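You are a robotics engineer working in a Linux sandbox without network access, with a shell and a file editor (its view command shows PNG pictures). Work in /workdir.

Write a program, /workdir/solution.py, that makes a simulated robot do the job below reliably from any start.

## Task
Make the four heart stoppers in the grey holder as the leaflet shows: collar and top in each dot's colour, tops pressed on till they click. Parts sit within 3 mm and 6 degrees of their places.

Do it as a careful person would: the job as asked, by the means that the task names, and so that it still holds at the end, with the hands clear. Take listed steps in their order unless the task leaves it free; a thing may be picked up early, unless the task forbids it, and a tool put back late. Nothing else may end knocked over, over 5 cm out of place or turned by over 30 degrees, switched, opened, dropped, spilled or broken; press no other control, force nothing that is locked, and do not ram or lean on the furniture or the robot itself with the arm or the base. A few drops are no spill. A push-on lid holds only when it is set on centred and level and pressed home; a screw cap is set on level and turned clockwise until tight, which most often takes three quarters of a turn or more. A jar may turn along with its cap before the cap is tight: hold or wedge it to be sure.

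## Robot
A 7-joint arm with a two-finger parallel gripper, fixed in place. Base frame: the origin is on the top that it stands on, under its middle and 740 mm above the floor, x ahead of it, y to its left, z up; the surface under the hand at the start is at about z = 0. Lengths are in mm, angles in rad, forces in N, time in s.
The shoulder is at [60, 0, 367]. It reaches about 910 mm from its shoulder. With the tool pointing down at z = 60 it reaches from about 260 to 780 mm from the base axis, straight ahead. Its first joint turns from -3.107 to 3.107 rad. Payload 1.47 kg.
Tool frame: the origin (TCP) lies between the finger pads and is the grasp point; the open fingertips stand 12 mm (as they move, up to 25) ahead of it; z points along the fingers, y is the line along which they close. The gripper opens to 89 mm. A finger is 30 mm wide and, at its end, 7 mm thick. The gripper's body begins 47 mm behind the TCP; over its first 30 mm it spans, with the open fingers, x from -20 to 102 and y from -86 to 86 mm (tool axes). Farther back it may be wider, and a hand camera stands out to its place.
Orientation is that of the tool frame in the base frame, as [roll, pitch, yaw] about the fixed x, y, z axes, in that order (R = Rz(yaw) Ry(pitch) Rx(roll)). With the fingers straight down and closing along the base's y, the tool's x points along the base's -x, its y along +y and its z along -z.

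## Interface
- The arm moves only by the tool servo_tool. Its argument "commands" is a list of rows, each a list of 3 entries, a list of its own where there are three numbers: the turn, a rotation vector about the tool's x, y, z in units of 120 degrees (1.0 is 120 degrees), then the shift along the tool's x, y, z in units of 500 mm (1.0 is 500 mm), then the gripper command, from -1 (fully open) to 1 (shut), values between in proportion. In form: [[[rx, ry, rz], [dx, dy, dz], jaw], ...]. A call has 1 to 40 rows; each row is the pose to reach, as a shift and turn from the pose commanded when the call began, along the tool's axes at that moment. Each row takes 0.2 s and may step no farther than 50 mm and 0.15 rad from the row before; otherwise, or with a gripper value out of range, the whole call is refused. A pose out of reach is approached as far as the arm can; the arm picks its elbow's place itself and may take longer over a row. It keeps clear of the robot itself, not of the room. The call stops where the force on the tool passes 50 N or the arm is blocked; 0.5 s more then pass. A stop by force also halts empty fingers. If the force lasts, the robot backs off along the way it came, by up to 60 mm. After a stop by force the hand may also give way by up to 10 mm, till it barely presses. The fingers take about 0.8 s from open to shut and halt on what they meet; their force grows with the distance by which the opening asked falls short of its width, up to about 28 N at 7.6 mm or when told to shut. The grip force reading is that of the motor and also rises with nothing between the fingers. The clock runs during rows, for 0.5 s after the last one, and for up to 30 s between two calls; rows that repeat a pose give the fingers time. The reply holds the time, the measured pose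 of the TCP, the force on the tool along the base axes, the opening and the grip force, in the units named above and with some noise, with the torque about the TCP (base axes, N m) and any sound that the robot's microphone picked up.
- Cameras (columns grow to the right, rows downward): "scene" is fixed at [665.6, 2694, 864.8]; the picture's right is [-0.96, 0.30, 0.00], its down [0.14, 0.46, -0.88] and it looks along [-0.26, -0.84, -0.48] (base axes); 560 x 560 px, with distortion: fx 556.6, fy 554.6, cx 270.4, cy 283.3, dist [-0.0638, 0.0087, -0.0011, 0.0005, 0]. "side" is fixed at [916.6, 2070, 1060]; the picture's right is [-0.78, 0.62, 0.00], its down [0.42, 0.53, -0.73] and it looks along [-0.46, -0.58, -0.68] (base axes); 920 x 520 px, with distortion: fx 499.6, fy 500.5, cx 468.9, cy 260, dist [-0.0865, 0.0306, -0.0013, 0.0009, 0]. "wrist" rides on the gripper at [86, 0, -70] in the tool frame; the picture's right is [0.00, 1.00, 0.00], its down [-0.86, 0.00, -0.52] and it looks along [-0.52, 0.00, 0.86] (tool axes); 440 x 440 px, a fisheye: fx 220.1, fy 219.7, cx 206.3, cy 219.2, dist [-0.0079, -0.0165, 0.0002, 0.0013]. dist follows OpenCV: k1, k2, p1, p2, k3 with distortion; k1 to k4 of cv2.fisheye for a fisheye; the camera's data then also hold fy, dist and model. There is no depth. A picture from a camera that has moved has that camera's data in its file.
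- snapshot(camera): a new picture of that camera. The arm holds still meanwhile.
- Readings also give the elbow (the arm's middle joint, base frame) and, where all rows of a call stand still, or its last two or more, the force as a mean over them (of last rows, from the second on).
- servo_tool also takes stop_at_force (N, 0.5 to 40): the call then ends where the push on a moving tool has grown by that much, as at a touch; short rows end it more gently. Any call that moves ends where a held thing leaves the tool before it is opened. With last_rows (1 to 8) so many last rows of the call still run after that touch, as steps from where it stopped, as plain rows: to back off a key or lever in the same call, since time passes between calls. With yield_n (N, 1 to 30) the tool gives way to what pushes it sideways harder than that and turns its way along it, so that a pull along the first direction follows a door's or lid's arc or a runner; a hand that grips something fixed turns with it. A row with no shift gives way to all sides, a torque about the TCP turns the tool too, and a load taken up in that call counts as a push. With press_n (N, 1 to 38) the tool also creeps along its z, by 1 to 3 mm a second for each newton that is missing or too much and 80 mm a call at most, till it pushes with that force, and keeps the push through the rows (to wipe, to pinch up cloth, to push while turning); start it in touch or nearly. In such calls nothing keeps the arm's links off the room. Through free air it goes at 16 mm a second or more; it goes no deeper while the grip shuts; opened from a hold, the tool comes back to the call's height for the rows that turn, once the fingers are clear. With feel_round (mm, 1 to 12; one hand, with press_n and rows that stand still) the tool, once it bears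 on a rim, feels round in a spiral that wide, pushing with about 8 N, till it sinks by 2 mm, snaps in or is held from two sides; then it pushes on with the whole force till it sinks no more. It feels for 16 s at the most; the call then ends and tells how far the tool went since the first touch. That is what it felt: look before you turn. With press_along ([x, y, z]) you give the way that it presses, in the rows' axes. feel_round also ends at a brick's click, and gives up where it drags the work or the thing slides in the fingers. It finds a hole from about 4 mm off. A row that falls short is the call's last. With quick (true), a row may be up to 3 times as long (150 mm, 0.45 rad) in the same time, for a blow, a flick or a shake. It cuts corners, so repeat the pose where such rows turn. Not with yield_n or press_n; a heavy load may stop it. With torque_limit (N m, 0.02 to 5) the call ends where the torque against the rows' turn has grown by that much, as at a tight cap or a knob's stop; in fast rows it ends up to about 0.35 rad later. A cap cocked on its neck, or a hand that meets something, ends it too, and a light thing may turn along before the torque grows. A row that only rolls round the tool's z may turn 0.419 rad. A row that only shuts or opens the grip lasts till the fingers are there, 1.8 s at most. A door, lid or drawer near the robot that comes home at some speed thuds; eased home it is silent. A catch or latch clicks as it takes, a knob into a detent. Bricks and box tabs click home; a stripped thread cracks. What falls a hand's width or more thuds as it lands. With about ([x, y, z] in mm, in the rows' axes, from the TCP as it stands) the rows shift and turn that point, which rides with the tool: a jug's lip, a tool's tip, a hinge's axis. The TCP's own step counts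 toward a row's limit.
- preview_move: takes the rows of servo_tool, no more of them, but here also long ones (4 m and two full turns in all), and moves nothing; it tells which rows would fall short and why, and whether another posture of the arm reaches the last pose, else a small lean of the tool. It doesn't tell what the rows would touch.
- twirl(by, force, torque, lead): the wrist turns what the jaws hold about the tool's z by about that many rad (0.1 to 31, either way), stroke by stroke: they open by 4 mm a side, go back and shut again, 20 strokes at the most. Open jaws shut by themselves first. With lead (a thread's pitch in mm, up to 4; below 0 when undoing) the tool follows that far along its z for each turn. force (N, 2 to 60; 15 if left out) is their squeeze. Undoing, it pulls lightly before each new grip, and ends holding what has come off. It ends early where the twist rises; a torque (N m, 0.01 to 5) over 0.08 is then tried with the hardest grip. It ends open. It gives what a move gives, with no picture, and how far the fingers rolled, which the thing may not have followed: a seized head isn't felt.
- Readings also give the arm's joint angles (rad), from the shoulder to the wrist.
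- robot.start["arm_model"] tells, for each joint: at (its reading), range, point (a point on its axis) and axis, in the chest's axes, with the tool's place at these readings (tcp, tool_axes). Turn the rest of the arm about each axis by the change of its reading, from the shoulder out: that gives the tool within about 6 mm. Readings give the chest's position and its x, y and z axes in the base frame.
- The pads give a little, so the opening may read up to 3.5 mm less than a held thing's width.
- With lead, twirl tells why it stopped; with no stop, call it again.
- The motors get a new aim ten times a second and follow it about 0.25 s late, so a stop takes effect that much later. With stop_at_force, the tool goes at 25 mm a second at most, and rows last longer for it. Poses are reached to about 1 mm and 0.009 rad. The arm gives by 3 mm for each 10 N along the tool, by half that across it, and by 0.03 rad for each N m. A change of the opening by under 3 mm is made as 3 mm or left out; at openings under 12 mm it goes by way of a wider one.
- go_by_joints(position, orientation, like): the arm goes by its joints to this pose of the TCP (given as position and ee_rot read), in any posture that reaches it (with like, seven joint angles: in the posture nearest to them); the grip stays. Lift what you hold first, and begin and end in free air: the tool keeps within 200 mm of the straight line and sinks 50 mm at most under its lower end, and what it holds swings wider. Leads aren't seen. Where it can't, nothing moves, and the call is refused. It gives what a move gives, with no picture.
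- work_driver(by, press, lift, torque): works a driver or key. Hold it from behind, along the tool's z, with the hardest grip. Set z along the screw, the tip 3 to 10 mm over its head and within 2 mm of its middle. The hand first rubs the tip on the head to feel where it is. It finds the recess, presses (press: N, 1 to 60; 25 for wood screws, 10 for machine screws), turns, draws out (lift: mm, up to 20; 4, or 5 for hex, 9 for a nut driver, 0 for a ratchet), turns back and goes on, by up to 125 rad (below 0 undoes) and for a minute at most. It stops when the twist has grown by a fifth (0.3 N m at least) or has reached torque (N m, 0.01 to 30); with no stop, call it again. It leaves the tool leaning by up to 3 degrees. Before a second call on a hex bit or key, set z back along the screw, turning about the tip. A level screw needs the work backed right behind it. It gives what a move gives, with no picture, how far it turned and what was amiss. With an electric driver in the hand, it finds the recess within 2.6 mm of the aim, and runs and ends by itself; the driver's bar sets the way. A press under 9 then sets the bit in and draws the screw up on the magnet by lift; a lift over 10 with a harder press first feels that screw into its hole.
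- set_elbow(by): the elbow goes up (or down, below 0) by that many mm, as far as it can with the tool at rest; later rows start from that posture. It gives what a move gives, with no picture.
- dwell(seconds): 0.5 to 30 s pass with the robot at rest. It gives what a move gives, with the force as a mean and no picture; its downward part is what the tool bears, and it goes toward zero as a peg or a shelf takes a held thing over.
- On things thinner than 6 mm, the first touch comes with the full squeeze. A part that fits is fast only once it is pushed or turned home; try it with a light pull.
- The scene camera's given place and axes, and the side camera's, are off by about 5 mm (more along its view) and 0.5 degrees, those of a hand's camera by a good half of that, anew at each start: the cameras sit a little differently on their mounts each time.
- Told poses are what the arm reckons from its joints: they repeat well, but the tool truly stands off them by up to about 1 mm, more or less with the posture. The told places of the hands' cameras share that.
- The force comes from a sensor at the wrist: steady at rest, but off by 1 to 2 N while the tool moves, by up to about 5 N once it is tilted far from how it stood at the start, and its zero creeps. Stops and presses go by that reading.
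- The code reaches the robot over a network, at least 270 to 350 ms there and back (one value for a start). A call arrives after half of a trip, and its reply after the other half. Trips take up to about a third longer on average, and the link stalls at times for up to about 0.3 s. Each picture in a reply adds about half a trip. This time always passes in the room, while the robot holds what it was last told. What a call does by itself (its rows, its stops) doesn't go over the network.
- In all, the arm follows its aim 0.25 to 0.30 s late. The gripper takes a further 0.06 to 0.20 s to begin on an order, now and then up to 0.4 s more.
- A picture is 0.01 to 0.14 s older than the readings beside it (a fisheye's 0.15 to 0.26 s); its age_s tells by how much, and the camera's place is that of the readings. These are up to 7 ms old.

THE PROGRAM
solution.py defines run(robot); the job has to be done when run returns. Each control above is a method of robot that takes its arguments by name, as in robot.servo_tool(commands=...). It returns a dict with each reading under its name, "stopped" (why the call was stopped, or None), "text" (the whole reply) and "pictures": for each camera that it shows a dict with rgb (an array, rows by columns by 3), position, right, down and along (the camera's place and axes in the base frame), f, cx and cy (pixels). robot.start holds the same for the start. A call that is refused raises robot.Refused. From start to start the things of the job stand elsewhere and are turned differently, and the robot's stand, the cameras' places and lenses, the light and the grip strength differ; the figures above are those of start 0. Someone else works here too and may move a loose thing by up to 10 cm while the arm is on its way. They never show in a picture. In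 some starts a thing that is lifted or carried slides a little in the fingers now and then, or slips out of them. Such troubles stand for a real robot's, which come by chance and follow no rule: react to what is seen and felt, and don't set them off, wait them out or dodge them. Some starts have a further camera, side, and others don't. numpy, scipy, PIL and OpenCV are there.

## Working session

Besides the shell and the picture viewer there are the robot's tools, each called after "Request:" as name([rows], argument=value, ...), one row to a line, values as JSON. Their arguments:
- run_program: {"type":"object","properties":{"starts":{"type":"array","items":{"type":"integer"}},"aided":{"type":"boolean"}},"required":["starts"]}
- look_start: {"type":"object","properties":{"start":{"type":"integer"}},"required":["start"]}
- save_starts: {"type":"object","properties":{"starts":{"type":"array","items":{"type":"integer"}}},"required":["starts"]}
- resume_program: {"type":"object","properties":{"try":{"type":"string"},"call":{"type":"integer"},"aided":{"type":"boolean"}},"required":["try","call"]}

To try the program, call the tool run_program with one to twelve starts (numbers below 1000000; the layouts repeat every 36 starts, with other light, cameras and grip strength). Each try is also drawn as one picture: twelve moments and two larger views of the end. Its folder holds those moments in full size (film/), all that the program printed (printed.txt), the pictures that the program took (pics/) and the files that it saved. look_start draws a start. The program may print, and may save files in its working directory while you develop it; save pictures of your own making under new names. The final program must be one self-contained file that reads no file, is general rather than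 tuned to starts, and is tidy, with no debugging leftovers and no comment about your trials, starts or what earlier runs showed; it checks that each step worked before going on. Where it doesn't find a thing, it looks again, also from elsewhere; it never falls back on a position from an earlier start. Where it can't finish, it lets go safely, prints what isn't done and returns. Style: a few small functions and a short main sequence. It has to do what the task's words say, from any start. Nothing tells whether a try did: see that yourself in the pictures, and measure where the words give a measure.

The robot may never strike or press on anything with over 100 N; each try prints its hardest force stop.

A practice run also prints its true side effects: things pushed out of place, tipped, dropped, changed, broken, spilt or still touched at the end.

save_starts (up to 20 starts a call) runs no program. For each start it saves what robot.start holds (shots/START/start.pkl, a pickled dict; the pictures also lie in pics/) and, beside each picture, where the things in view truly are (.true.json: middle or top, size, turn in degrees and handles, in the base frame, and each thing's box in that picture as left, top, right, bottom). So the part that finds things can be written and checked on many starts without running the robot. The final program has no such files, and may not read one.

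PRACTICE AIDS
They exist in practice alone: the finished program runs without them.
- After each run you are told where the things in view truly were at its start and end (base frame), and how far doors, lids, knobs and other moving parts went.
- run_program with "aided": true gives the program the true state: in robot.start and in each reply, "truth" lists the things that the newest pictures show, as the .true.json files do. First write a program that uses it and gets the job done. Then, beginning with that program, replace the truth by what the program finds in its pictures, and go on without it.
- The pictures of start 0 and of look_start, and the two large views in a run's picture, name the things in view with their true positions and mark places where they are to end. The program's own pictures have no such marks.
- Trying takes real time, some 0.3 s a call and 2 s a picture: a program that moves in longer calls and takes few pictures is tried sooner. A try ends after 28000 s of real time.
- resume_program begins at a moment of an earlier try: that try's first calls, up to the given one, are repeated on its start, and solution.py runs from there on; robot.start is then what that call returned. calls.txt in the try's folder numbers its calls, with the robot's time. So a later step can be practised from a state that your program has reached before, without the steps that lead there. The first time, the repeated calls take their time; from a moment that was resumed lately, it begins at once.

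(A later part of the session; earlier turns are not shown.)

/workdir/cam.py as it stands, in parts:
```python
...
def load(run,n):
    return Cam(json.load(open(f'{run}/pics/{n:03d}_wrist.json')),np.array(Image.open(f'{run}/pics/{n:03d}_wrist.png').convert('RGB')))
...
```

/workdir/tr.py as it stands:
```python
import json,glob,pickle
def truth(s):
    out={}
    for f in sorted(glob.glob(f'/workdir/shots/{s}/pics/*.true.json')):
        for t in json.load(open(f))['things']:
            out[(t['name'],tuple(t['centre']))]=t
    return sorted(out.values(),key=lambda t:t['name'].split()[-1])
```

View /workdir/v/m.png

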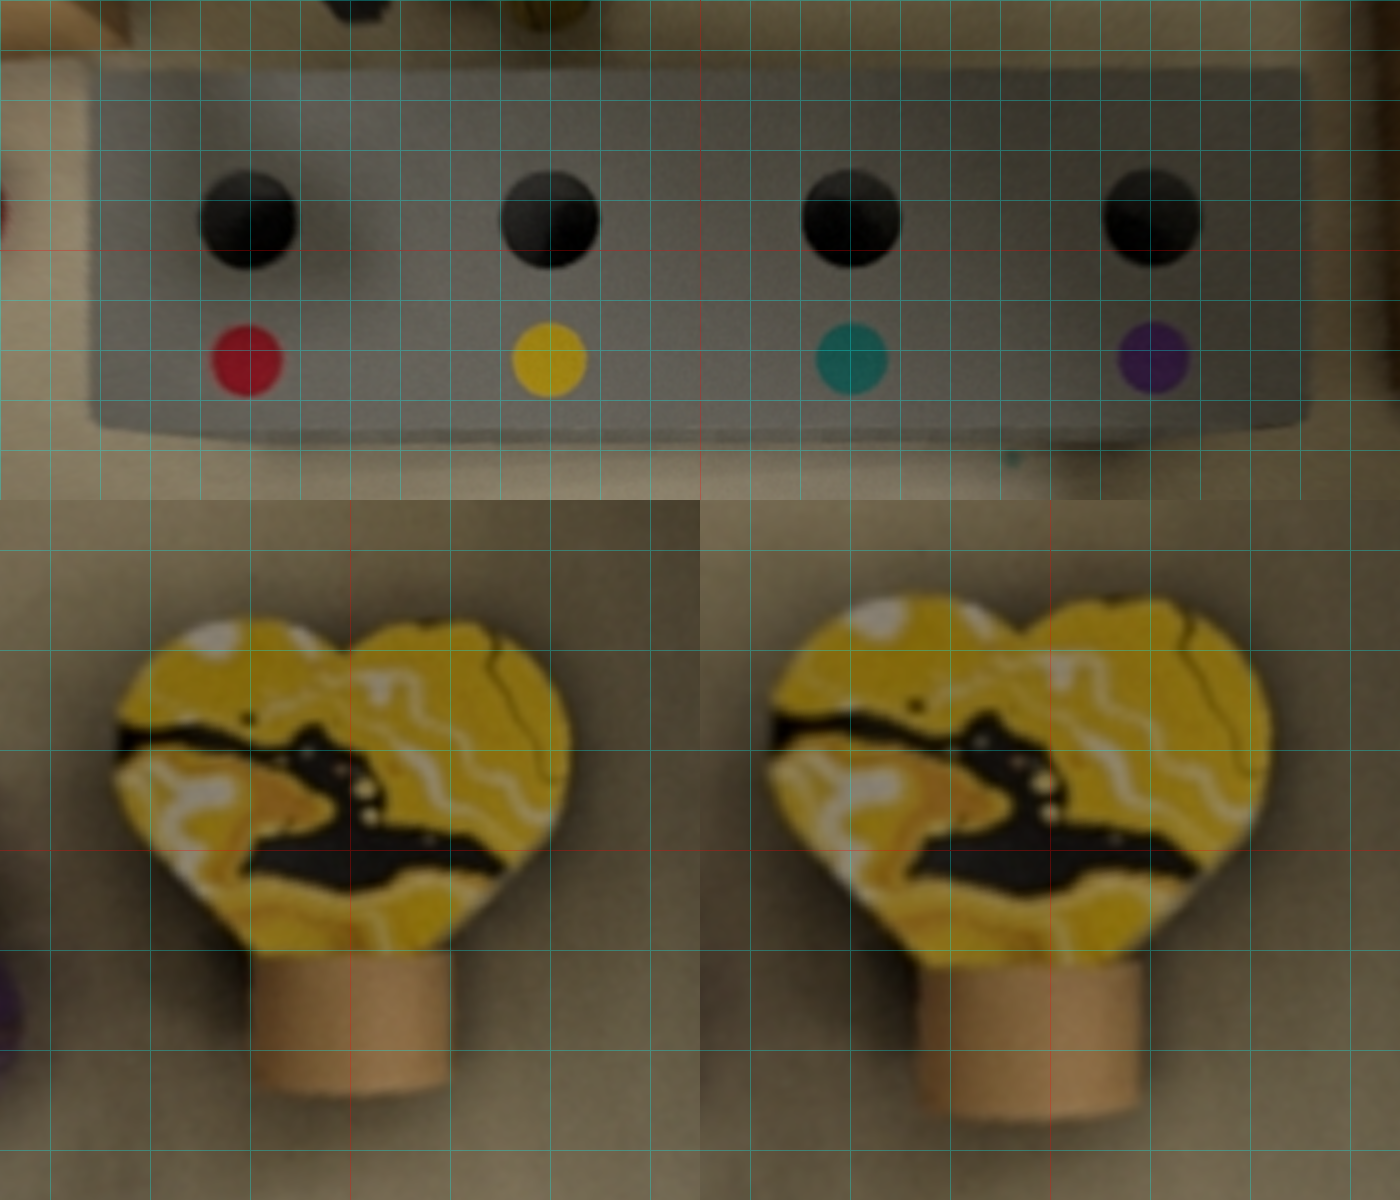

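```bash
cd /workdir; cat > exp_base.py <<'E'
import numpy as np, pickle
from scipy.spatial.transform import Rotation as Rot
np.set_printoptions(precision=2,suppress=True,linewidth=200)
def rz(a): return Rot.from_euler('z',a,degrees=True).as_matrix()
def ry(a): return Rot.from_euler('y',a,degrees=True).as_matrix()
def down(yaw,tilt=0):
    # tilt>0: fingers point toward tool +x (camera side goes up)
    return rz(yaw)@np.diag([-1.,1,-1])@ry(tilt)
class A:
    def __init__(s,robot):
        s.r=robot; s.last=robot.start; s.jaw=-1; s.truth=robot.start.get('truth'); s.log=[]
    @property
    def p(s): return np.array(s.last['position'],float)
    @property
    def R(s): return Rot.from_euler('xyz',s.last['ee_rot']).as_matrix()
    def say(s,tag):
        l=s.last
        extra=[x for x in l['text'].split('\n') if not x.startswith(('clock','position','ee_rot','force','wrist_t','finger_gap','grasp_f','joint','elbow','chest','mean force','truth'))]
        print(tag,l['clock'],s.p,np.degrees(l['ee_rot']).round(1),'F',l['force'],'T',l['wrist_torque'],'gap',l['finger_gap'],l['grasp_force'],'q',np.round(l['joint angles'],2),l['stopped'],extra)
    def go(s,p=None,R=None,gap=None,step=45,tag='go',hold=1,**kw):
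        p=s.p if p is None else np.array(p,float); R=s.R if R is None else R
        if gap is not None: s.jaw=1-2*gap/89
        d=s.R.T@(p-s.p); w=Rot.from_matrix(s.R.T@R).as_rotvec()
        n=int(max(np.linalg.norm(d)/step,np.linalg.norm(w)/0.14))+1
        rows=[[list(w*k/n/np.radians(120)),list(d*k/n/500),s.jaw] for k in list(range(1,n+1))+[n]*hold]
        s.last=s.r.servo_tool(commands=rows,**kw); s.say(tag)
    def grip(s,gap):
        s.jaw=1-2*gap/89
        s.last=s.r.servo_tool(commands=[[[0,0,0],[0,0,0],s.jaw]]*3); s.say('grip')
    def snap(s):
        s.last=s.r.snapshot(camera='wrist'); s.log.append(s.last); s.truth=s.last.get('truth'); print('snap',len(s.log)-1)
    def show(s,*keys):
        for t in s.truth:
            if any(k in t['name'] for k in keys): print('   ',t['name'],t['centre'],t['yaw'],t['tilt'])
    def save(s): pickle.dump(s.log,open('log.pkl','wb'))
E
cat > e1.py <<'E'
def run(robot):
    a=A(robot)
    h=np.array([382,117,40.]); H=rz(-127)
    hole=lambda i: h+H@np.array([-90+60*i,6,0])
    a.go([400,360,120],down(0))
    for g in (89,66,48,26,0):
        a.grip(g); a.go([390,340,35]); a.go([390,340,0],step=3,stop_at_force=3,tag='touch'); a.go([390,340,60]); a.snap()
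    a.go([390,340,150],gap=89)
    for y,t in ((0,0),(60,0),(-60,0),(0,25)):
        a.go([430,117,130],down(y,t)); a.snap()
    a.go([400,300,150],down(0))
    a.go([325,300,150],down(0),gap=50)
    a.go([325,300,90]); a.snap()
    a.go([325,300,60],step=10); a.snap()
    a.grip(0); a.snap(); a.show('stopper')
    a.go([325,300,140]); a.snap(); a.show('stopper')
    a.go(hole(1)+[0,0,100]); a.snap()
    a.go(hole(1)+[0,0,70]); a.snap()
    a.go(hole(1)+[0,0,10],step=4,stop_at_force=4,tag='touch'); a.snap(); a.show('stopper')
    a.grip(45); a.go(a.p+[0,0,70]); a.snap(); a.show('stopper')
    a.go([310,170,130],gap=50); a.go([310,170,60]); a.snap()
    a.go([310,170,25],step=10); a.snap(); a.grip(0); a.snap(); a.go([310,170,130]); a.snap(); a.show('collar')
    a.go(hole(1)+[0,0,90]); a.snap()
    a.go(hole(1)+[0,0,75]); a.snap()
    a.go(hole(1)+[0,0,20],step=4,stop_at_force=4,tag='touch'); a.snap(); a.show('stopper','purple collar')
    a.grip(45); a.go(a.p+[0,0,70]); a.snap(); a.show('stopper','purple collar')
    a.save()
E
cat exp_base.py e1.py > solution.py
```

```text
(no output)
```

Request:
run_program(starts=[12], aided=true)

```text
start 12: the program crashed; ended at 38 s after 26 calls; force stops 0; side effects: none; picture: runs/005_start12/film.png
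truly, at the start (base frame, mm): stopper holder middle [382.0, 117.0, 20.0], turned -127.0 degrees; steel stopper middle [470.0, 443.0, 36.0], turned -8.0 degrees; red collar middle [464.0, 282.0, 6.0], turned 77.0 degrees; steel stopper middle [521.0, 230.0, 36.0], turned 6.0 degrees; yellow collar middle [408.0, 428.0, 6.0], turned -158.0 degrees; steel stopper middle [536.0, 334.0, 36.0], turned -45.0 degrees; teal collar middle [481.0, 67.0, 6.0], turned -101.0 degrees; steel stopper middle [325.0, 300.0, 36.0], turned -150.0 degrees; purple collar middle [310.0, 170.0, 6.0], turned -70.0 degrees; red heart top middle [211.0, -46.0, 26.0], turned -26.0 degrees; yellow heart top middle [427.0, -45.0, 10.0], turned 176.0 degrees; teal heart top middle [180.0, -192.0, 10.0], turned -140.0 degrees; purple heart top middle [320.0, -159.0, 10.0], turned 155.0 degrees; drilled block middle [607.0, 192.0, 19.0], turned -135.0 degrees
truly, at the end (base frame, mm): stopper holder middle [382.0, 117.0, 20.0], turned -127.0 degrees; steel stopper middle [470.0, 443.0, 36.0], turned -8.0 degrees; red collar middle [464.0, 282.0, 6.0], turned 77.0 degrees; steel stopper middle [521.0, 230.0, 36.0], turned 6.0 degrees; yellow collar middle [408.0, 428.0, 6.0], turned -158.0 degrees; steel stopper middle [536.0, 334.0, 36.0], turned -45.0 degrees; teal collar middle [481.0, 67.0, 6.0], turned -101.0 degrees; steel stopper middle [325.0, 300.0, 36.0], turned -150.0 degrees; purple collar middle [310.0, 170.0, 6.0], turned -70.0 degrees; red heart top middle [211.0, -46.0, 26.0], turned -26.0 degrees; yellow heart top middle [427.0, -45.0, 10.0], turned 176.0 degrees; teal heart top middle [180.0, -192.0, 10.0], turned -140.0 degrees; purple heart top middle [320.0, -159.0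, 10.0], turned 155.0 degrees; drilled block middle [607.0, 192.0, 19.0], turned -135.0 degrees; tall poured block middle [709.0, 529.0, 21.0], turned -35.0 degrees; medium poured block middle [775.0, 458.0, 16.0], turned -155.0 degrees
4, -0.03, -0.01] gap 26.0 0.1 q [ 0.67  0.54  0.12  2.21 -0.15  0.4  -2.23] None []
go 27.3 [390.8 339.7  34.5] [ 180.    0. -180.] F [-0.7, 0.4, 0.1] T [-0.06, -0.11, -0.01] gap 26.0 0.0 q [ 0.68  0.61  0.1   2.19 -0.17  0.35 -2.22] None []
touch 29.2 [390.4 339.9  24.9] [ 180.    0. -180.] F [-0.2, 0.0, 0.5] T [0.01, -0.02, -0.01] gap 26.0 0.1 q [ 0.68  0.64  0.1   2.18 -0.18  0.33 -2.21] stopped in row 6: the force on the tool changed by as much as was asked; the commanded pose now lies on the row's line, as far along as the tool got ["stopped in row 6: the force on the tool changed by as much as was asked; the commanded pose now lies on the row's line, as far along as the tool got"]
go 30.5 [389.8 339.7  59.9] [ 180.    0. -180.] F [-0.4, -0.1, 0.0] T [0.02, -0.05, -0.01] gap 26.0 0.0 q [ 0.66  0.54  0.13  2.21 -0.17  0.4  -2.22] None []
snap 3
grip 32.9 [389.8 339.7  59.6] [ 180.    0. -180.] F [-0.4, 0.0, 0.2] T [0.01, -0.06, -0.01] gap 0.0 22.4 q [ 0.66  0.54  0.13  2.21 -0.17  0.4  -2.22] None []
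go 34.1 [390.5 340.4  34.9] [ 180.    0. -180.] F [-0.3, 0.3, 0.2] T [-0.04, -0.04, -0.01] gap 0.0 22.5 q [ 0.67  0.61  0.11  2.19 -0.19  0.35 -2.21] None []
touch 36.2 [390.  340.6  24.1] [ 180.    0. -180.] F [-0.2, 0.2, 0.2] T [-0.01, -0.04, -0.01] gap 0.0 22.5 q [ 0.67  0.64  0.11  2.18 -0.2   0.33 -2.2 ] stopped in row 6: the force on the tool changed by as much as was asked; the commanded pose now lies on the row's line, as far along as the tool got ["stopped in row 6: the force on the tool changed by as much as was asked; the commanded pose now lies on the row's line, as far along as the tool got"]
go 37.5 [390.  339.3  59.8] [ 180.    0. -180.] F [-0.5, -0.2, -0.4] T [0.03, -0.06, -0.01] gap 0.0 22.4 q [ 0.64  0.54  0.14  2.21 -0.18  0.4  -2.21] None []
snap 4
Traceback (most recent call last):
  File "solution.py", line 43, in run
    a.go([390,340,150],gap=89)
    ~~~~^^^^^^^^^^^^^^^^^^^^^^
  File "solution.py", line 21, in go
    p=s.p if p is None else np.array(p,float); R=s.R if R is None else R
                                                 ^^^
  File "solution.py", line 15, in R
    def R(s): return Rot.from_euler('xyz',s.last['ee_rot']).as_matrix()
                                          ~~~~~~^^^^^^^^^^
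KeyError: 'ee_rot'
```

```bash
cd /workdir; grep touch runs/005_start12/printed.txt | cut -c1-130; python3 - <<'E'
import re
s=open('exp_base.py').read()
s=s.replace("s.last=s.r.snapshot(camera='wrist'); s.log.append(s.last); s.truth=s.last.get('truth'); print('snap',len(s.log)-1)","r=s.r.snapshot(camera='wrist'); r['state']={k:v for k,v in s.last.items() if k!='pictures'}; s.log.append(r); s.truth=r.get('truth'); print('snap',len(s.log)-1)")
s=s.replace("l['stopped'],extra)","[e[:90] for e in extra])")
open('exp_base.py','w').write(s)
s=open('e1.py').read()
s=s.replace("for g in (89,66,48,26,0):","for g in (89,):")
open('e1.py','w').write(s)
E
cat exp_base.py e1.py > solution.py
```

```text
touch 7.9 [390.3 340.2  11.8] [ 180.    0. -180.] F [0.0, 0.6, 0.7] T [-0.11, -0.04, 0.01] gap 88.8 0.0 q [ 0.73  0.67  0.05  2.17
touch 15.4 [390.6 340.2  19.5] [ 180.    0. -180.] F [-0.3, 0.0, 1.1] T [-0.06, -0.03, 0.0] gap 66.0 0.4 q [ 0.71  0.65  0.07  2.1
touch 22.3 [390.9 339.7  22.9] [ 180.    0. -180.] F [-0.2, 0.1, 0.5] T [-0.01, -0.05, -0.01] gap 48.0 0.1 q [ 0.7   0.64  0.08  2
touch 29.2 [390.4 339.9  24.9] [ 180.    0. -180.] F [-0.2, 0.0, 0.5] T [0.01, -0.02, -0.01] gap 26.0 0.1 q [ 0.68  0.64  0.1   2.
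touch 36.2 [390.  340.6  24.1] [ 180.    0. -180.] F [-0.2, 0.2, 0.2] T [-0.01, -0.04, -0.01] gap 0.0 22.5 q [ 0.67  0.64  0.11  2
```

Request:
run_program(starts=[12], aided=true)

```text
start 12: the program ran to its end; ended at 72 s after 52 calls; force stops 0; side effects: none; picture: runs/006_start12/film.png
truly, at the start (base frame, mm): stopper holder middle [382.0, 117.0, 20.0], turned -127.0 degrees; steel stopper middle [470.0, 443.0, 36.0], turned -8.0 degrees; red collar middle [464.0, 282.0, 6.0], turned 77.0 degrees; steel stopper middle [521.0, 230.0, 36.0], turned 6.0 degrees; yellow collar middle [408.0, 428.0, 6.0], turned -158.0 degrees; steel stopper middle [536.0, 334.0, 36.0], turned -45.0 degrees; teal collar middle [481.0, 67.0, 6.0], turned -101.0 degrees; steel stopper middle [325.0, 300.0, 36.0], turned -150.0 degrees; purple collar middle [310.0, 170.0, 6.0], turned -70.0 degrees; red heart top middle [211.0, -46.0, 26.0], turned -26.0 degrees; yellow heart top middle [427.0, -45.0, 10.0], turned 176.0 degrees; teal heart top middle [180.0, -192.0, 10.0], turned -140.0 degrees; purple heart top middle [320.0, -159.0, 10.0], turned 155.0 degrees; drilled block middle [607.0, 192.0, 19.0], turned -135.0 degrees
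truly, at the end (base frame, mm): stopper holder middle [382.0, 117.0, 20.0], turned -127.0 degrees; steel stopper middle [470.0, 443.0, 36.0], turned -8.0 degrees; red collar middle [464.0, 282.0, 6.0], turned 77.0 degrees; steel stopper middle [521.0, 230.0, 36.0], turned 6.0 degrees; yellow collar middle [408.0, 428.0, 6.0], turned -158.0 degrees; steel stopper middle [536.0, 334.0, 36.0], turned -45.0 degrees; teal collar middle [481.0, 67.0, 6.0], turned -101.0 degrees; steel stopper middle [406.0, 137.0, 42.0], turned -151.0 degrees; purple collar middle [406.0, 137.0, 60.0], turned -71.0 degrees; red heart top middle [211.0, -46.0, 26.0], turned -26.0 degrees; yellow heart top middle [427.0, -45.0, 10.0], turned 176.0 degrees; teal heart top middle [180.0, -192.0, 10.0], turned -140.0 degrees; purple heart top middle [320.0, -159.0, 10.0], turned 155.0 degrees; drilled block middle [607.0, 192.0, 19.0], turned -135.0 degrees; stopper leaflet middle [592.0, -86.0, 133.0], turned -136.0 degrees; peg board middle [227.0, -46.0, 14.0], turned -149.0 degrees
 0.2 179.9] F [-0.1, 0.2, 0.1] T [-0.03, -0.01, -0.01] gap 49.6 0.0 q [-1.2   0.69  1.6   2.75 -1.12  0.78 -1.76] []
go 53.3 [310.3 170.   60. ] [-179.9    0.1  179.9] F [-0.4, 0.1, 0.1] T [-0.01, -0.06, -0.01] gap 49.6 0.1 q [-0.82  0.7   1.13  2.68 -1.42  0.64 -1.56] []
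snap 13
go 55.6 [309.6 170.1  24.9] [180.    0.1 179.9] F [-0.2, 0.0, 0.4] T [0.01, -0.03, -0.01] gap 49.6 0.0 q [-0.69  0.8   0.96  2.62 -1.6   0.64 -1.44] []
snap 14
grip 57.9 [309.  169.4  25. ] [180.    0.1 179.9] F [0.1, -0.2, 0.8] T [0.02, 0.01, -0.01] gap 29.6 28.2 q [-0.7   0.8   0.96  2.63 -1.6   0.63 -1.45] []
snap 15
go 60.1 [310.5 171.3 129.6] [180.    0.1 179.9] F [0.1, 0.3, 0.0] T [-0.04, 0.03, -0.01] gap 29.6 28.0 q [-1.19  0.63  1.61  2.75 -1.07  0.74 -1.78] []
snap 16
    red collar [464.0, 282.0, 6.0] 77.0 0
    yellow collar [408.0, 428.0, 6.0] -158.0 0
    teal collar [481.0, 67.0, 6.0] -101.0 0
    purple collar [312.0, 171.0, 110.0] -70.0 0
go 62.3 [405.1 136.1 130.1] [180.    0.1 179.9] F [-0.2, 0.1, 0.2] T [0.0, -0.02, -0.01] gap 29.6 28.3 q [-1.1   0.7   1.4   2.52 -1.06  0.81 -2.01] []
snap 17
go 64.0 [404.3 138.  115.5] [180.    0.1 179.9] F [-0.2, 0.0, 0.3] T [0.01, -0.02, -0.01] gap 29.6 27.3 q [-1.04  0.7   1.32  2.52 -1.11  0.78 -1.98] []
snap 18
touch 67.5 [405.7 137.5  79. ] [180.    0.1 179.9] F [-0.2, 0.2, 0.9] T [0.0, -0.04, 0.0] gap 29.6 27.6 q [-0.92  0.75  1.14  2.49 -1.24  0.72 -1.9 ] ['stopped in row 11: the force on the tool changed by as much as was asked; the commanded po']
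snap 19
    stopper holder [382.0, 117.0, 20.0] -127.0 0
    steel stopper [470.0, 443.0, 36.0] -8.0 0
    steel stopper [521.0, 230.0, 36.0] 6.0 0
    steel stopper [536.0, 334.0, 36.0] -45.0 0
    steel stopper [406.0, 137.0, 42.0] -151.0 0
    purple collar [406.0, 137.0, 60.0] -71.0 0
    stopper leaflet [592.0, -86.0, 133.0] -136.0 0
grip 69.8 [405.6 137.4  78.9] [180.    0.1 179.9] F [-0.3, 0.2, 0.2] T [-0.01, -0.03, -0.01] gap 44.4 0.0 q [-0.92  0.75  1.14  2.49 -1.24  0.72 -1.9 ] []
go 71.3 [405.1 137.9 148.4] [180.    0.2 180. ] F [-0.1, 0.2, 0.2] T [-0.03, -0.01, -0.01] gap 44.4 0.1 q [-1.16  0.66  1.48  2.53 -0.98  0.83 -2.05] []
snap 20
    stopper holder [382.0, 117.0, 20.0] -127.0 0
    steel stopper [470.0, 443.0, 36.0] -8.0 0
    steel stopper [521.0, 230.0, 36.0] 6.0 0
    steel stopper [536.0, 334.0, 36.0] -45.0 0
    steel stopper [406.0, 137.0, 42.0] -151.0 0
    purple collar [406.0, 137.0, 60.0] -71.0 0
    stopper leaflet [592.0, -86.0, 133.0] -136.0 0
```

```bash
cd /workdir; grep -v -E "collar|leaflet|holder" runs/006_start12/printed.txt | cut -c1-150 | sed -n '7,46p' | grep -v -E "470.0|521.0|536.0"; cat > lg.py <<'E'
import pickle,sys,numpy as np
from PIL import Image,ImageDraw
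def show(run,idx,cols=4,sc=1.0,crop=None,out='/workdir/v/m.png'):
    L=pickle.load(open(f'{run}/log.pkl','rb'))
    ims=[Image.fromarray(L[i]['pictures']['wrist']['rgb']) for i in idx]
    if crop: ims=[i.crop(crop) for i in ims]
    w,h=[int(v*sc) for v in ims[0].size]
    M=Image.new('RGB',(w*cols,h*((len(ims)+cols-1)//cols)))
    for k,i in enumerate(ims):
        i=i.resize((w,h),Image.BICUBIC); ImageDraw.Draw(i).text((3,3),str(idx[k]),fill=(0,255,255)); M.paste(i,(w*(k%cols),h*(k//cols)))
    M.save(out)
E
python3 -c "
from lg import *
show('runs/006_start12',[5,6,7,9,10,11,12,14,16,17,18,20],4,1.6,(100,120,320,370))"
```

```text
go 11.6 [390.6 340.1 150.6] [ 180.    0. -180.] F [0.0, 0.1, 0.2] T [-0.02, 0.0, 0.0] gap 88.8 0.0 q [ 0.66  0.3   0.14  2.22 -0.07  0.62 -2.29] []
go 13.9 [429.3 117.5 130. ] [ 180.    0. -180.] F [-0.2, 0.2, 0.0] T [-0.03, -0.02, -0.01] gap 88.8 0.0 q [ 0.29  0.13  0.02  2.55 -0.    0.46 -2.83] 
snap 1
go 17.0 [430.5 116.4 129.9] [-179.8    0.1 -120.1] F [-0.4, -0.2, 0.0] T [0.03, -0.04, -0.01] gap 88.8 0.0 q [-1.15  0.9   1.42  2.45 -1.2   0.98 -3.0
snap 2
go 21.5 [429.9 117.4 129.5] [-179.8    0.3  120.2] F [-0.3, 0.2, -0.1] T [-0.03, -0.04, 0.0] gap 88.8 0.1 q [-1.04  0.56  1.28  2.48 -0.91  0.71 -1.14
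snap 3
go 24.9 [430.  117.2 130.5] [ 179.5  -25.1 -179.8] F [-0.3, 0.4, 0.0] T [-0.05, -0.04, 0.02] gap 88.8 0.1 q [-0.89  0.98  1.26  2.09 -0.77  1.32 -2.3 
snap 4
go 27.6 [400.  300.6 150.1] [180.   -0.2 180. ] F [-0.5, 0.3, 0.2] T [-0.04, -0.06, -0.01] gap 88.8 0.1 q [-0.52  0.82  1.31  2.22 -1.02  0.97 -1.72] 
go 29.0 [324.9 299.5 149.1] [-179.9    0.1  179.9] F [-0.1, 0.2, 0.3] T [-0.01, -0.02, -0.01] gap 50.0 0.1 q [-0.58  0.73  1.41  2.42 -1.02  0.89 -1.5
go 30.5 [325.5 299.3  90.1] [-179.9    0.   179.9] F [-0.5, -0.1, 0.0] T [0.03, -0.06, -0.01] gap 50.0 0.1 q [-0.42  0.81  1.18  2.4  -1.2   0.8  -1.4
snap 5
go 32.8 [324.8 300.1  59.8] [-179.9    0.1  179.9] F [-0.3, 0.2, 0.2] T [-0.02, -0.04, -0.01] gap 50.0 0.1 q [-0.34  0.86  1.07  2.37 -1.29  0.77 -1.4
snap 6
grip 35.3 [324.8 300.   59.9] [-179.9    0.1  179.9] F [-0.2, -0.2, 0.6] T [-0.01, -0.03, -0.01] gap 25.6 27.5 q [-0.34  0.86  1.07  2.37 -1.29  0.77 
snap 7
    steel stopper [325.0, 300.0, 36.0] -150.0 0
go 37.3 [325.3 300.6 139.7] [-179.9    0.1  179.9] F [-0.3, 0.3, -0.6] T [-0.03, -0.04, -0.01] gap 25.6 27.8 q [-0.55  0.74  1.37  2.42 -1.04  0.88 -1
snap 8
    steel stopper [325.0, 300.0, 116.0] -150.0 0
go 39.8 [404.9 136.7 141.1] [-179.9    0.1  180. ] F [-0.2, 0.1, -0.4] T [-0.01, -0.02, -0.01] gap 25.6 27.4 q [-1.15  0.77  1.47  2.52 -1.09  0.9  -1
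snap 9
go 41.5 [404.3 137.4 109.8] [180.    0.1 179.9] F [-0.2, -0.1, -0.6] T [0.03, -0.02, -0.01] gap 25.6 28.3 q [-1.05  0.78  1.32  2.51 -1.18  0.83 -1.94
snap 10
touch 45.5 [405.2 138.4  66.1] [-179.9    0.1  179.9] F [0.0, 0.4, 0.8] T [-0.01, -0.06, -0.01] gap 25.6 28.2 q [-0.91  0.84  1.13  2.47 -1.33  0.77 -
snap 11
    steel stopper [405.0, 138.0, 42.0] -150.0 0
grip 48.2 [405.2 138.4  66.1] [180.    0.1 179.9] F [-0.2, 0.0, 0.2] T [0.01, -0.02, -0.01] gap 44.8 0.0 q [-0.91  0.84  1.13  2.47 -1.33  0.77 -1.85]
go 49.7 [404.6 137.7 136.5] [180.    0.2 179.9] F [-0.2, 0.0, -0.1] T [0.01, -0.02, -0.02] gap 44.8 0.1 q [-1.13  0.75  1.44  2.52 -1.09  0.87 -1.99] 
snap 12
```

View /workdir/v/m.png

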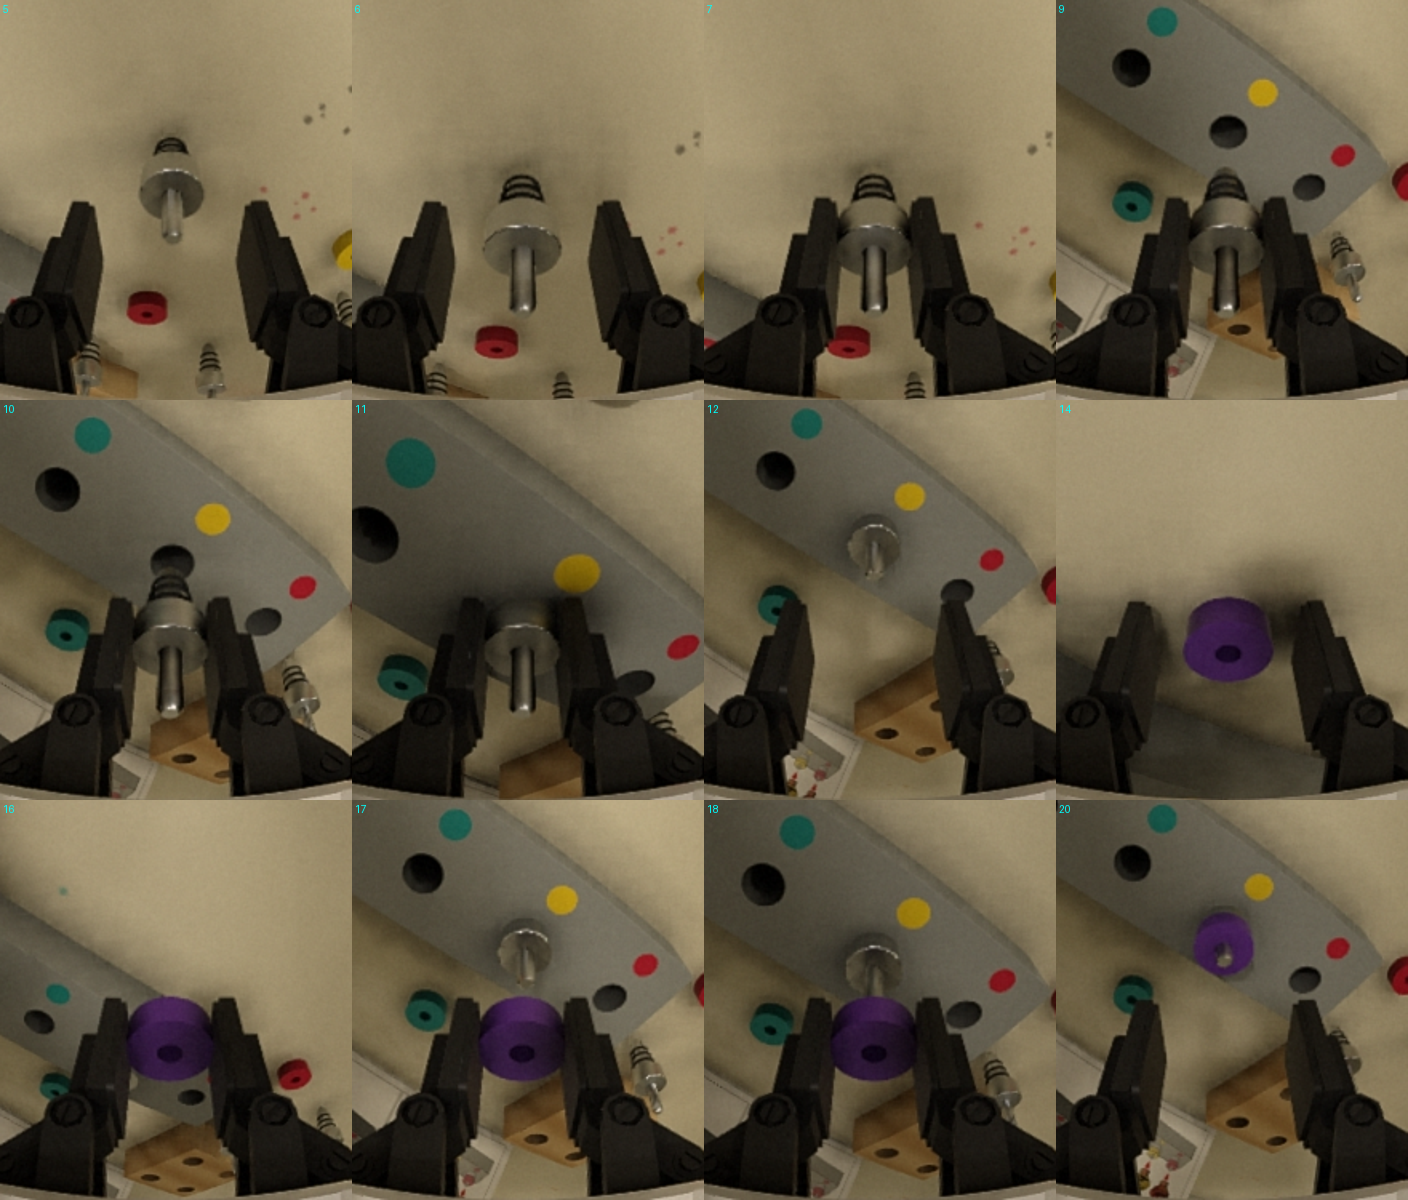

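```bash
cd /workdir
python3 -c "
from PIL import Image
M=Image.new('RGB',(1400,700))
for k,(s,c,box) in enumerate([(0,'scene',(130,0,305,175)),(0,'side',(240,0,415,175))]):
    M.paste(Image.open(f'shots/{s}/pics/000_{c}.png').crop(box).resize((700,700),Image.BICUBIC),(700*k,0))
M.save('v/m.png')
from tr import *
import numpy as np
for s in range(36):
    T=truth(s); h=[t for t in T if 'holder' in t['name']][0]['centre']
    az=lambda c: np.degrees(np.arctan2(c[1],c[0]-60)); rad=lambda c: np.hypot(c[0]-60,c[1])
    P=[t['centre'] for t in T if t['name'].split()[-1] in('top','collar','stopper')]
    d=pickle.load(open(f'shots/{s}/start.pkl','rb'))
    print(s,'h %.0f r%.0f'%(az(h),rad(h)),'rel %.0f %.0f'%(min(map(az,P))-az(h),max(map(az,P))-az(h)),'r %.0f %.0f'%(min(map(rad,P)),max(map(rad,P))),'st %.0f'%(az(d['position'])-az(h)),end=' | ')
"
```

```text
0 h 20 r499 rel -47 20 r 274 699 st 30 | 1 h 76 r397 rel -45 26 r 241 799 st -30 | 2 h 5 r379 rel -63 29 r 266 760 st 23 | 3 h 47 r394 rel -83 36 r 210 694 st 13 | 4 h 64 r335 rel -63 31 r 286 653 st 44 | 5 h -8 r367 rel -70 43 r 212 593 st 29 | 6 h 2 r358 rel -65 44 r 137 627 st -19 | 7 h -35 r486 rel -50 23 r 287 844 st -48 | 8 h 31 r538 rel -17 41 r 269 819 st 16 | 9 h -41 r321 rel -66 50 r 198 660 st -29 | 10 h 5 r410 rel -51 35 r 256 740 st -51 | 11 h 59 r350 rel -66 28 r 221 696 st 1 | 12 h 20 r343 rel -78 31 r 158 604 st 26 | 13 h 72 r388 rel -57 21 r 305 777 st -32 | 14 h 53 r341 rel -56 43 r 183 643 st 19 | 15 h 54 r416 rel -41 31 r 214 766 st -44 | 16 h 52 r399 rel -53 25 r 215 749 st 5 | 17 h 20 r366 rel -68 40 r 166 771 st 47 | 18 h -5 r374 rel -57 27 r 220 760 st 14 | 19 h 19 r520 rel -29 27 r 215 801 st 22 | 20 h 30 r488 rel -41 23 r 292 813 st 1 | 21 h 59 r383 rel -56 22 r 228 774 st -3 | 22 h 52 r465 rel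 -46 30 r 268 774 st -33 | 23 h 36 r478 rel -20 45 r 135 754 st -20 | 24 h 45 r326 rel -60 39 r 196 718 st 38 | 25 h 13 r377 rel -74 17 r 217 714 st -10 | 26 h -30 r327 rel -47 20 r 195 713 st 14 | 27 h 13 r366 rel -70 40 r 221 664 st -7 | 28 h 71 r422 rel -75 16 r 221 769 st -58 | 29 h 67 r366 rel -88 32 r 223 538 st -2 | 30 h 83 r269 rel -106 14 r 227 637 st 6 | 31 h 22 r398 rel -5 49 r 325 819 st 18 | 32 h -37 r503 rel -46 25 r 316 792 st -21 | 33 h -1 r313 rel -76 51 r 162 677 st -52 | 34 h 62 r324 rel -73 25 r 228 727 st 30 | 35 h -38 r497 rel -44 22 r 268 804 st -26 | 
```

View /workdir/v/m.png

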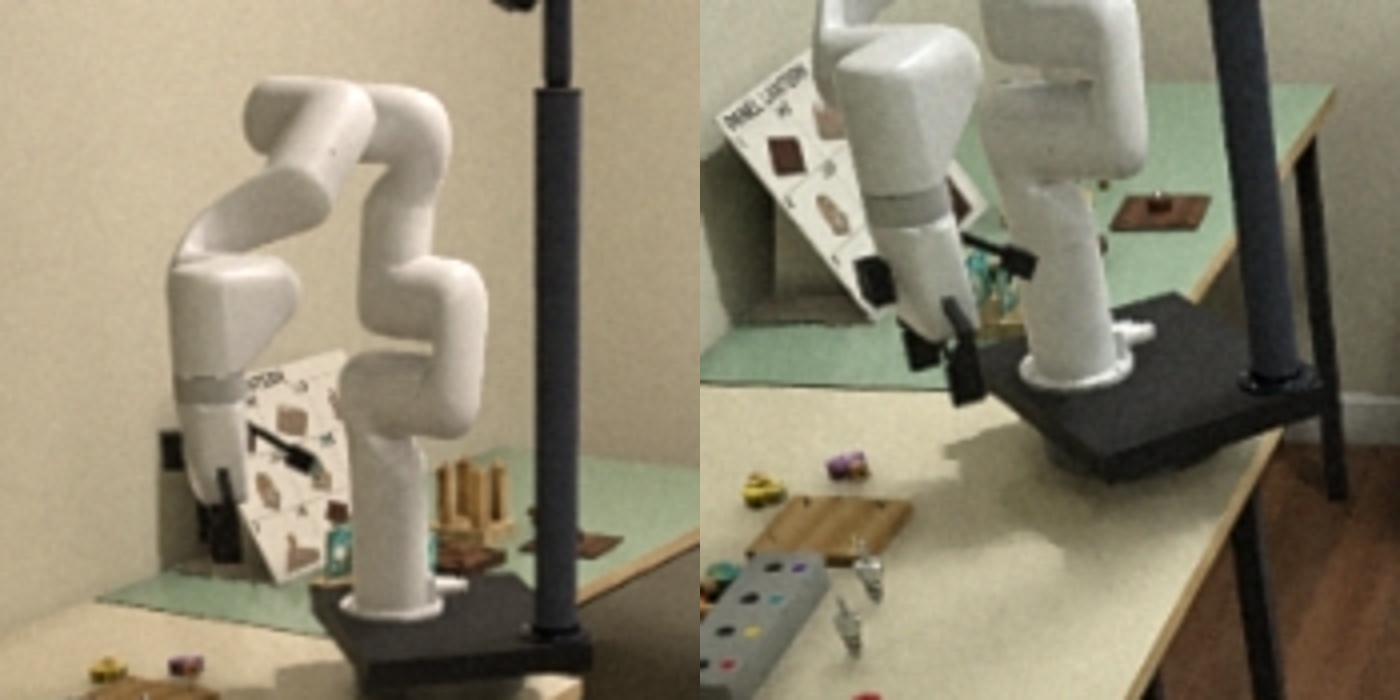

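```bash
cd /workdir; cat > exp_kin.py <<'E'
def frame(R=np.eye(3), p=(0, 0, 0)):
    R, p = np.asarray(R, float), np.asarray(p, float)
    T = np.zeros(np.broadcast_shapes(R.shape[:-2], p.shape[:-1]) + (4, 4))
    T[..., :3, :3], T[..., :3, 3], T[..., 3, 3] = R, p, 1
    return T
class Kin:
    def __init__(s, start):
        m = start['arm_model']
        chest = frame(np.array(start['chest axes']).T, start['chest position'])
        s.zero = np.array(m['at']); s.low, s.high = (np.array(m['range']) + [0.12, -0.12]).T
        s.axes = np.array(m['axis']) @ chest[:3, :3].T
        s.axes /= np.linalg.norm(s.axes,axis=1,keepdims=True)
        s.points = np.array(m['point']) @ chest[:3, :3].T + chest[:3, 3]
        s.tool = chest @ frame(Rot.from_matrix(np.array(m['tool_axes']).T).as_matrix(), m['tcp'])
    def forward(s, q):
        T, points, axes = frame(p=np.zeros((len(q), 3))), [], []
        for i in range(7):
            points.append(T[:, :3, :3] @ s.points[i] + T[:, :3, 3]); axes.append(T[:, :3, :3] @ s.axes[i])
            R = Rot.from_rotvec(np.outer(q[:, i] - s.zero[i], s.axes[i])).as_matrix()
            T = T @ frame(R, s.points[i] - R @ s.points[i])
        return T @ s.tool, np.stack(points, 1), np.stack(axes, 1)
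    def inverse(s, goals, seed=None, steps=40):
        if seed is None:
            wrist = goals[:, :3, 3] - 240 * goals[:, :3, 2] - s.points[0]
            q = np.tile([0, .4, 0, 2., 0, .6, 0], (len(goals), 1)); q[:, 0] = np.arctan2(wrist[:, 1], wrist[:, 0])
            T = s.forward(q)[0]; D = T[:, :3, :3].transpose(0, 2, 1) @ goals[:, :3, :3]
            q[:, 6] = np.arctan2(D[:, 1, 0] - D[:, 0, 1], D[:, 0, 0] + D[:, 1, 1])
        else: q = np.array(np.broadcast_to(seed, (len(goals), 7)))
        for k in range(steps):
            T, points, axes = s.forward(q)
            e = np.hstack([(goals - T)[:, :3, 3] / 250, Rot.from_matrix(goals[:, :3, :3] @ T[:, :3, :3].transpose(0, 2, 1)).as_rotvec()])
            J = np.concatenate([np.cross(axes, T[:, None, :3, 3] - points) / 250, axes], 2)
            pull = -q * [0, 0, .3, 0, .02, 0, .02] * (k < steps - 10)
            rest = e - np.einsum('nji,nj->ni', J, pull)
            dq = pull + (J @ np.linalg.solve(J.transpose(0, 2, 1) @ J + 1e-3 * np.eye(6), rest[..., None]))[..., 0]
            q = np.clip(q + dq / np.maximum(1, 2 * abs(dq).max(1, keepdims=True)), s.low, s.high)
        return q, np.linalg.norm(e, axis=1) < 0.005
def gj(a,p,R):
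    K=Kin(a.r.start); q,ok=K.inverse(frame(R,p)[None]); print('ik',q,ok)
    a.last=a.r.go_by_joints(position=list(map(float,p)),orientation=list(Rot.from_matrix(R).as_euler('xyz')),like=list(q[0])); a.say('gj')
def rx(a): return Rot.from_euler('x',a,degrees=True).as_matrix()
E
cat > e2.py <<'E'
def run(robot):
    a=A(robot)
    # heart frame: x width, y thickness, z up (neck at -z), origin at box centre
    Hh=frame(rz(176)@rx(93),[427,-45,10])
    gj(a,[430,0,200],down(180)); a.snap()
    al=20
    # tool y along heart x; tool z = -n cos + d sin ; n=+y(heart), d=-z
    n=np.array([0,1.,0]); d=np.array([0,0,-1.]); c,s=np.cos(np.radians(al)),np.sin(np.radians(al))
    z=-n*c+d*s; x=-(n*s+d*c); G=frame(np.c_[x,np.cross(z,x),z],np.array([0,0,10.])-z*19)
    T=Hh@G; print(T)
    gj(a,T[:3,3]-T[:3,2]*110,T[:3,:3]); a.grip(66); a.snap()
    a.go(T[:3,3]-T[:3,2]*40); a.snap()
    a.go(T[:3,3],step=8,stop_at_force=5); a.snap(); a.grip(0); a.snap(); a.show('yellow h')
    a.go(a.p+[0,0,120]); a.snap(); a.show('yellow h')
    U=frame(rz(-45),[400,350,24.5]); T=U@G; print(T)
    if T[1,2]<0: U=frame(rz(135),[400,350,24.5]); T=U@G
    gj(a,T[:3,3]+[0,0,150],T[:3,:3]); a.snap(); a.show('yellow h')
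    a.go(T[:3,3]+[0,0,15]); a.snap()
    a.go(T[:3,3]+[0,0,-10],step=3,stop_at_force=3); a.show('yellow h')
    a.grip(66); a.snap(); a.show('yellow h')
    a.go(a.p-a.R[:,2]*50); a.snap()
    a.go(a.p+[0,0,120]); a.snap(); a.show('yellow h')
    t=[t for t in a.truth if 'yellow h' in t['name']][0]; c=np.array(t['centre'])
    R=down(t['yaw']%180+90 if t['yaw']%180>0 else 0); R=down(135)
    gj(a,c+[0,0,130],R); a.grip(45); a.snap()
    a.go(c+[0,0,60]); a.snap()
    a.go(c+[0,0,20],step=10); a.snap(); a.grip(0); a.snap(); a.show('yellow h')
    a.go(a.p+[0,0,120]); a.snap()
    h=np.array([382,117,40.])+rz(-127)@np.array([-30,6,0])
    gj(a,h+[0,0,130],down(-127)@rz(0)); a.snap(); a.show('yellow h')
    a.go(h+[0,0,26+24.5+20+20]); a.snap()
    a.go(h+[0,0,26+24.5+15],step=2,stop_at_force=3); a.snap(); a.show('yellow h')
    for f in (8,12,16,20,25,30):
        a.go(press_n=f,hold=6,tag='press%d'%f); print(a.last.get('mean force'))
        if 'click' in a.last['text']: print(a.last['text']); break
    a.snap(); a.show('yellow h','holder')
    a.grip(45); a.go(a.p+[0,0,70]); a.snap(); a.show('yellow h','holder')
    a.save()
E
cat exp_base.py exp_kin.py e2.py > solution.py
```

```text
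(no output)
```

Request:
resume_program(try="runs/006_start12", call=51, aided=true)

```text
start 12: the program ran to its end; ended at 148 s after 51 calls; force stops 0; side effects: none; picture: runs/007_start12/film.png
truly, at the start (base frame, mm): stopper holder middle [382.0, 117.0, 20.0], turned -127.0 degrees; steel stopper middle [470.0, 443.0, 36.0], turned -8.0 degrees; red collar middle [464.0, 282.0, 6.0], turned 77.0 degrees; steel stopper middle [521.0, 230.0, 36.0], turned 6.0 degrees; yellow collar middle [408.0, 428.0, 6.0], turned -158.0 degrees; steel stopper middle [536.0, 334.0, 36.0], turned -45.0 degrees; teal collar middle [481.0, 67.0, 6.0], turned -101.0 degrees; steel stopper middle [325.0, 300.0, 36.0], turned -150.0 degrees; purple collar middle [310.0, 170.0, 6.0], turned -70.0 degrees; red heart top middle [211.0, -46.0, 26.0], turned -26.0 degrees; yellow heart top middle [427.0, -45.0, 10.0], turned 176.0 degrees; teal heart top middle [180.0, -192.0, 10.0], turned -140.0 degrees; purple heart top middle [320.0, -159.0, 10.0], turned 155.0 degrees; drilled block middle [607.0, 192.0, 19.0], turned -135.0 degrees
truly, at the end (base frame, mm): stopper holder middle [382.0, 117.0, 20.0], turned -127.0 degrees; steel stopper middle [470.0, 443.0, 36.0], turned -8.0 degrees; red collar middle [464.0, 282.0, 6.0], turned 77.0 degrees; steel stopper middle [521.0, 230.0, 36.0], turned 6.0 degrees; yellow collar middle [408.0, 428.0, 6.0], turned -158.0 degrees; steel stopper middle [536.0, 334.0, 36.0], turned -45.0 degrees; teal collar middle [481.0, 67.0, 6.0], turned -101.0 degrees; steel stopper middle [406.0, 138.0, 42.0], turned -150.0 degrees; purple collar middle [406.0, 137.0, 60.0], turned -70.0 degrees; red heart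 top middle [211.0, -46.0, 26.0], turned -26.0 degrees; yellow heart top middle [407.0, 138.0, 91.0], turned -127.0 degrees; teal heart top middle [180.0, -192.0, 10.0], turned -140.0 degrees; purple heart top middle [320.0, -159.0, 10.0], turned 155.0 degrees; drilled block middle [607.0, 192.0, 19.0], turned -135.0 degrees; stopper leaflet middle [592.0, -86.0, 133.0], turned -136.0 degrees; peg board middle [227.0, -46.0, 14.0], turned -149.0 degrees
5, 0.1, -0.3] T [0.0, -0.07, -0.01] gap 18.0 28.5 q [ 0.86  0.3  -0.06  2.17  0.03  0.67  1.56] []
snap 15
ik [[ 0.38 -0.03 -0.    2.6  -0.    0.58 -0.55]] [ True]
gj 123.4 [404.7 136.9 170.3] [180.    0.   52.9] F [0.0, 0.3, -0.1] T [-0.03, 0.0, -0.01] gap 18.0 27.8 q [ 0.45 -0.03 -0.08  2.6  -0.    0.58 -0.54] []
snap 16
    yellow heart top [404.0, 136.0, 149.0] -127.0 0
go 125.1 [405.  137.1 130. ] [-180.     0.    52.8] F [-0.3, 0.2, -0.2] T [-0.02, -0.04, -0.01] gap 18.0 27.9 q [ 0.45  0.09 -0.07  2.61  0.02  0.44 -0.56] []
snap 17
go 128.6 [405.3 138.2 113.1] [-180.     0.    52.9] F [-0.2, 0.1, 0.8] T [0.01, -0.04, -0.01] gap 18.0 28.0 q [ 0.45  0.15 -0.06  2.61  0.03  0.38 -0.56] ['stopped in row 11: the force on the tool changed by as much as was asked; the commanded po']
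snap 18
    yellow heart top [405.0, 137.0, 92.0] -127.0 0
press8 131.3 [406.1 138.4 113. ] [-180.    -0.1   52.9] F [-1.6, -0.5, 8.9] T [-0.02, 0.07, -0.01] gap 18.0 28.0 q [ 0.45  0.16 -0.06  2.61  0.03  0.38 -0.56] []
[-1.52, -0.33, 7.78]
press12 133.6 [406.3 138.4 113. ] [-180.     0.    52.9] F [-2.9, -0.8, 12.0] T [-0.06, 0.13, -0.01] gap 18.0 27.6 q [ 0.45  0.16 -0.06  2.6   0.03  0.38 -0.56] []
[-2.53, -0.66, 11.68]
press16 135.9 [406.6 138.5 112.9] [-179.9    0.    52.9] F [-4.3, -1.4, 16.8] T [-0.07, 0.19, -0.01] gap 18.0 28.5 q [ 0.45  0.16 -0.06  2.6   0.03  0.38 -0.56] []
[-3.99, -1.22, 15.79]
press20 138.2 [406.3 138.3 111.5] [-179.9    0.1   52.9] F [-5.4, -1.7, 19.5] T [-0.13, 0.22, -0.02] gap 18.0 28.0 q [ 0.45  0.16 -0.06  2.6   0.03  0.38 -0.56] ['heard: snap']
[-5.2, -1.59, 18.74]
press25 140.4 [407.8 139.6 110.1] [-180.    -0.4   52.9] F [-5.9, -0.9, 23.8] T [-0.02, 0.15, 0.0] gap 18.0 27.8 q [ 0.44  0.17 -0.06  2.6   0.04  0.37 -0.57] []
[-5.95, -1.39, 23.24]
press30 142.7 [408.3 140.1 105.2] [-179.9   -0.4   52.9] F [-7.5, -0.6, 30.0] T [-0.01, 0.24, -0.02] gap 18.0 27.9 q [ 0.44  0.19 -0.05  2.6   0.04  0.35 -0.58] []
[-6.42, -0.47, 27.02]
snap 19
    stopper holder [382.0, 117.0, 20.0] -127.0 0
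    yellow heart top [407.0, 138.0, 91.0] -127.0 1
grip 146.0 [407.8 139.8 105.3] [-180.    -0.5   52.9] F [0.1, 0.1, 0.1] T [-0.01, 0.02, -0.01] gap 44.8 0.0 q [ 0.44  0.18 -0.05  2.6   0.04  0.35 -0.58] []
go 147.4 [404.6 138.5 162.1] [179.9   0.   52.9] F [0.2, 0.2, 0.1] T [-0.02, 0.04, -0.01] gap 44.8 0.0 q [ 0.44 -0.01 -0.06  2.6  -0.    0.55 -0.54] []
snap 20
    stopper holder [382.0, 117.0, 20.0] -127.0 0
    yellow heart top [407.0, 138.0, 91.0] -127.0 0
```

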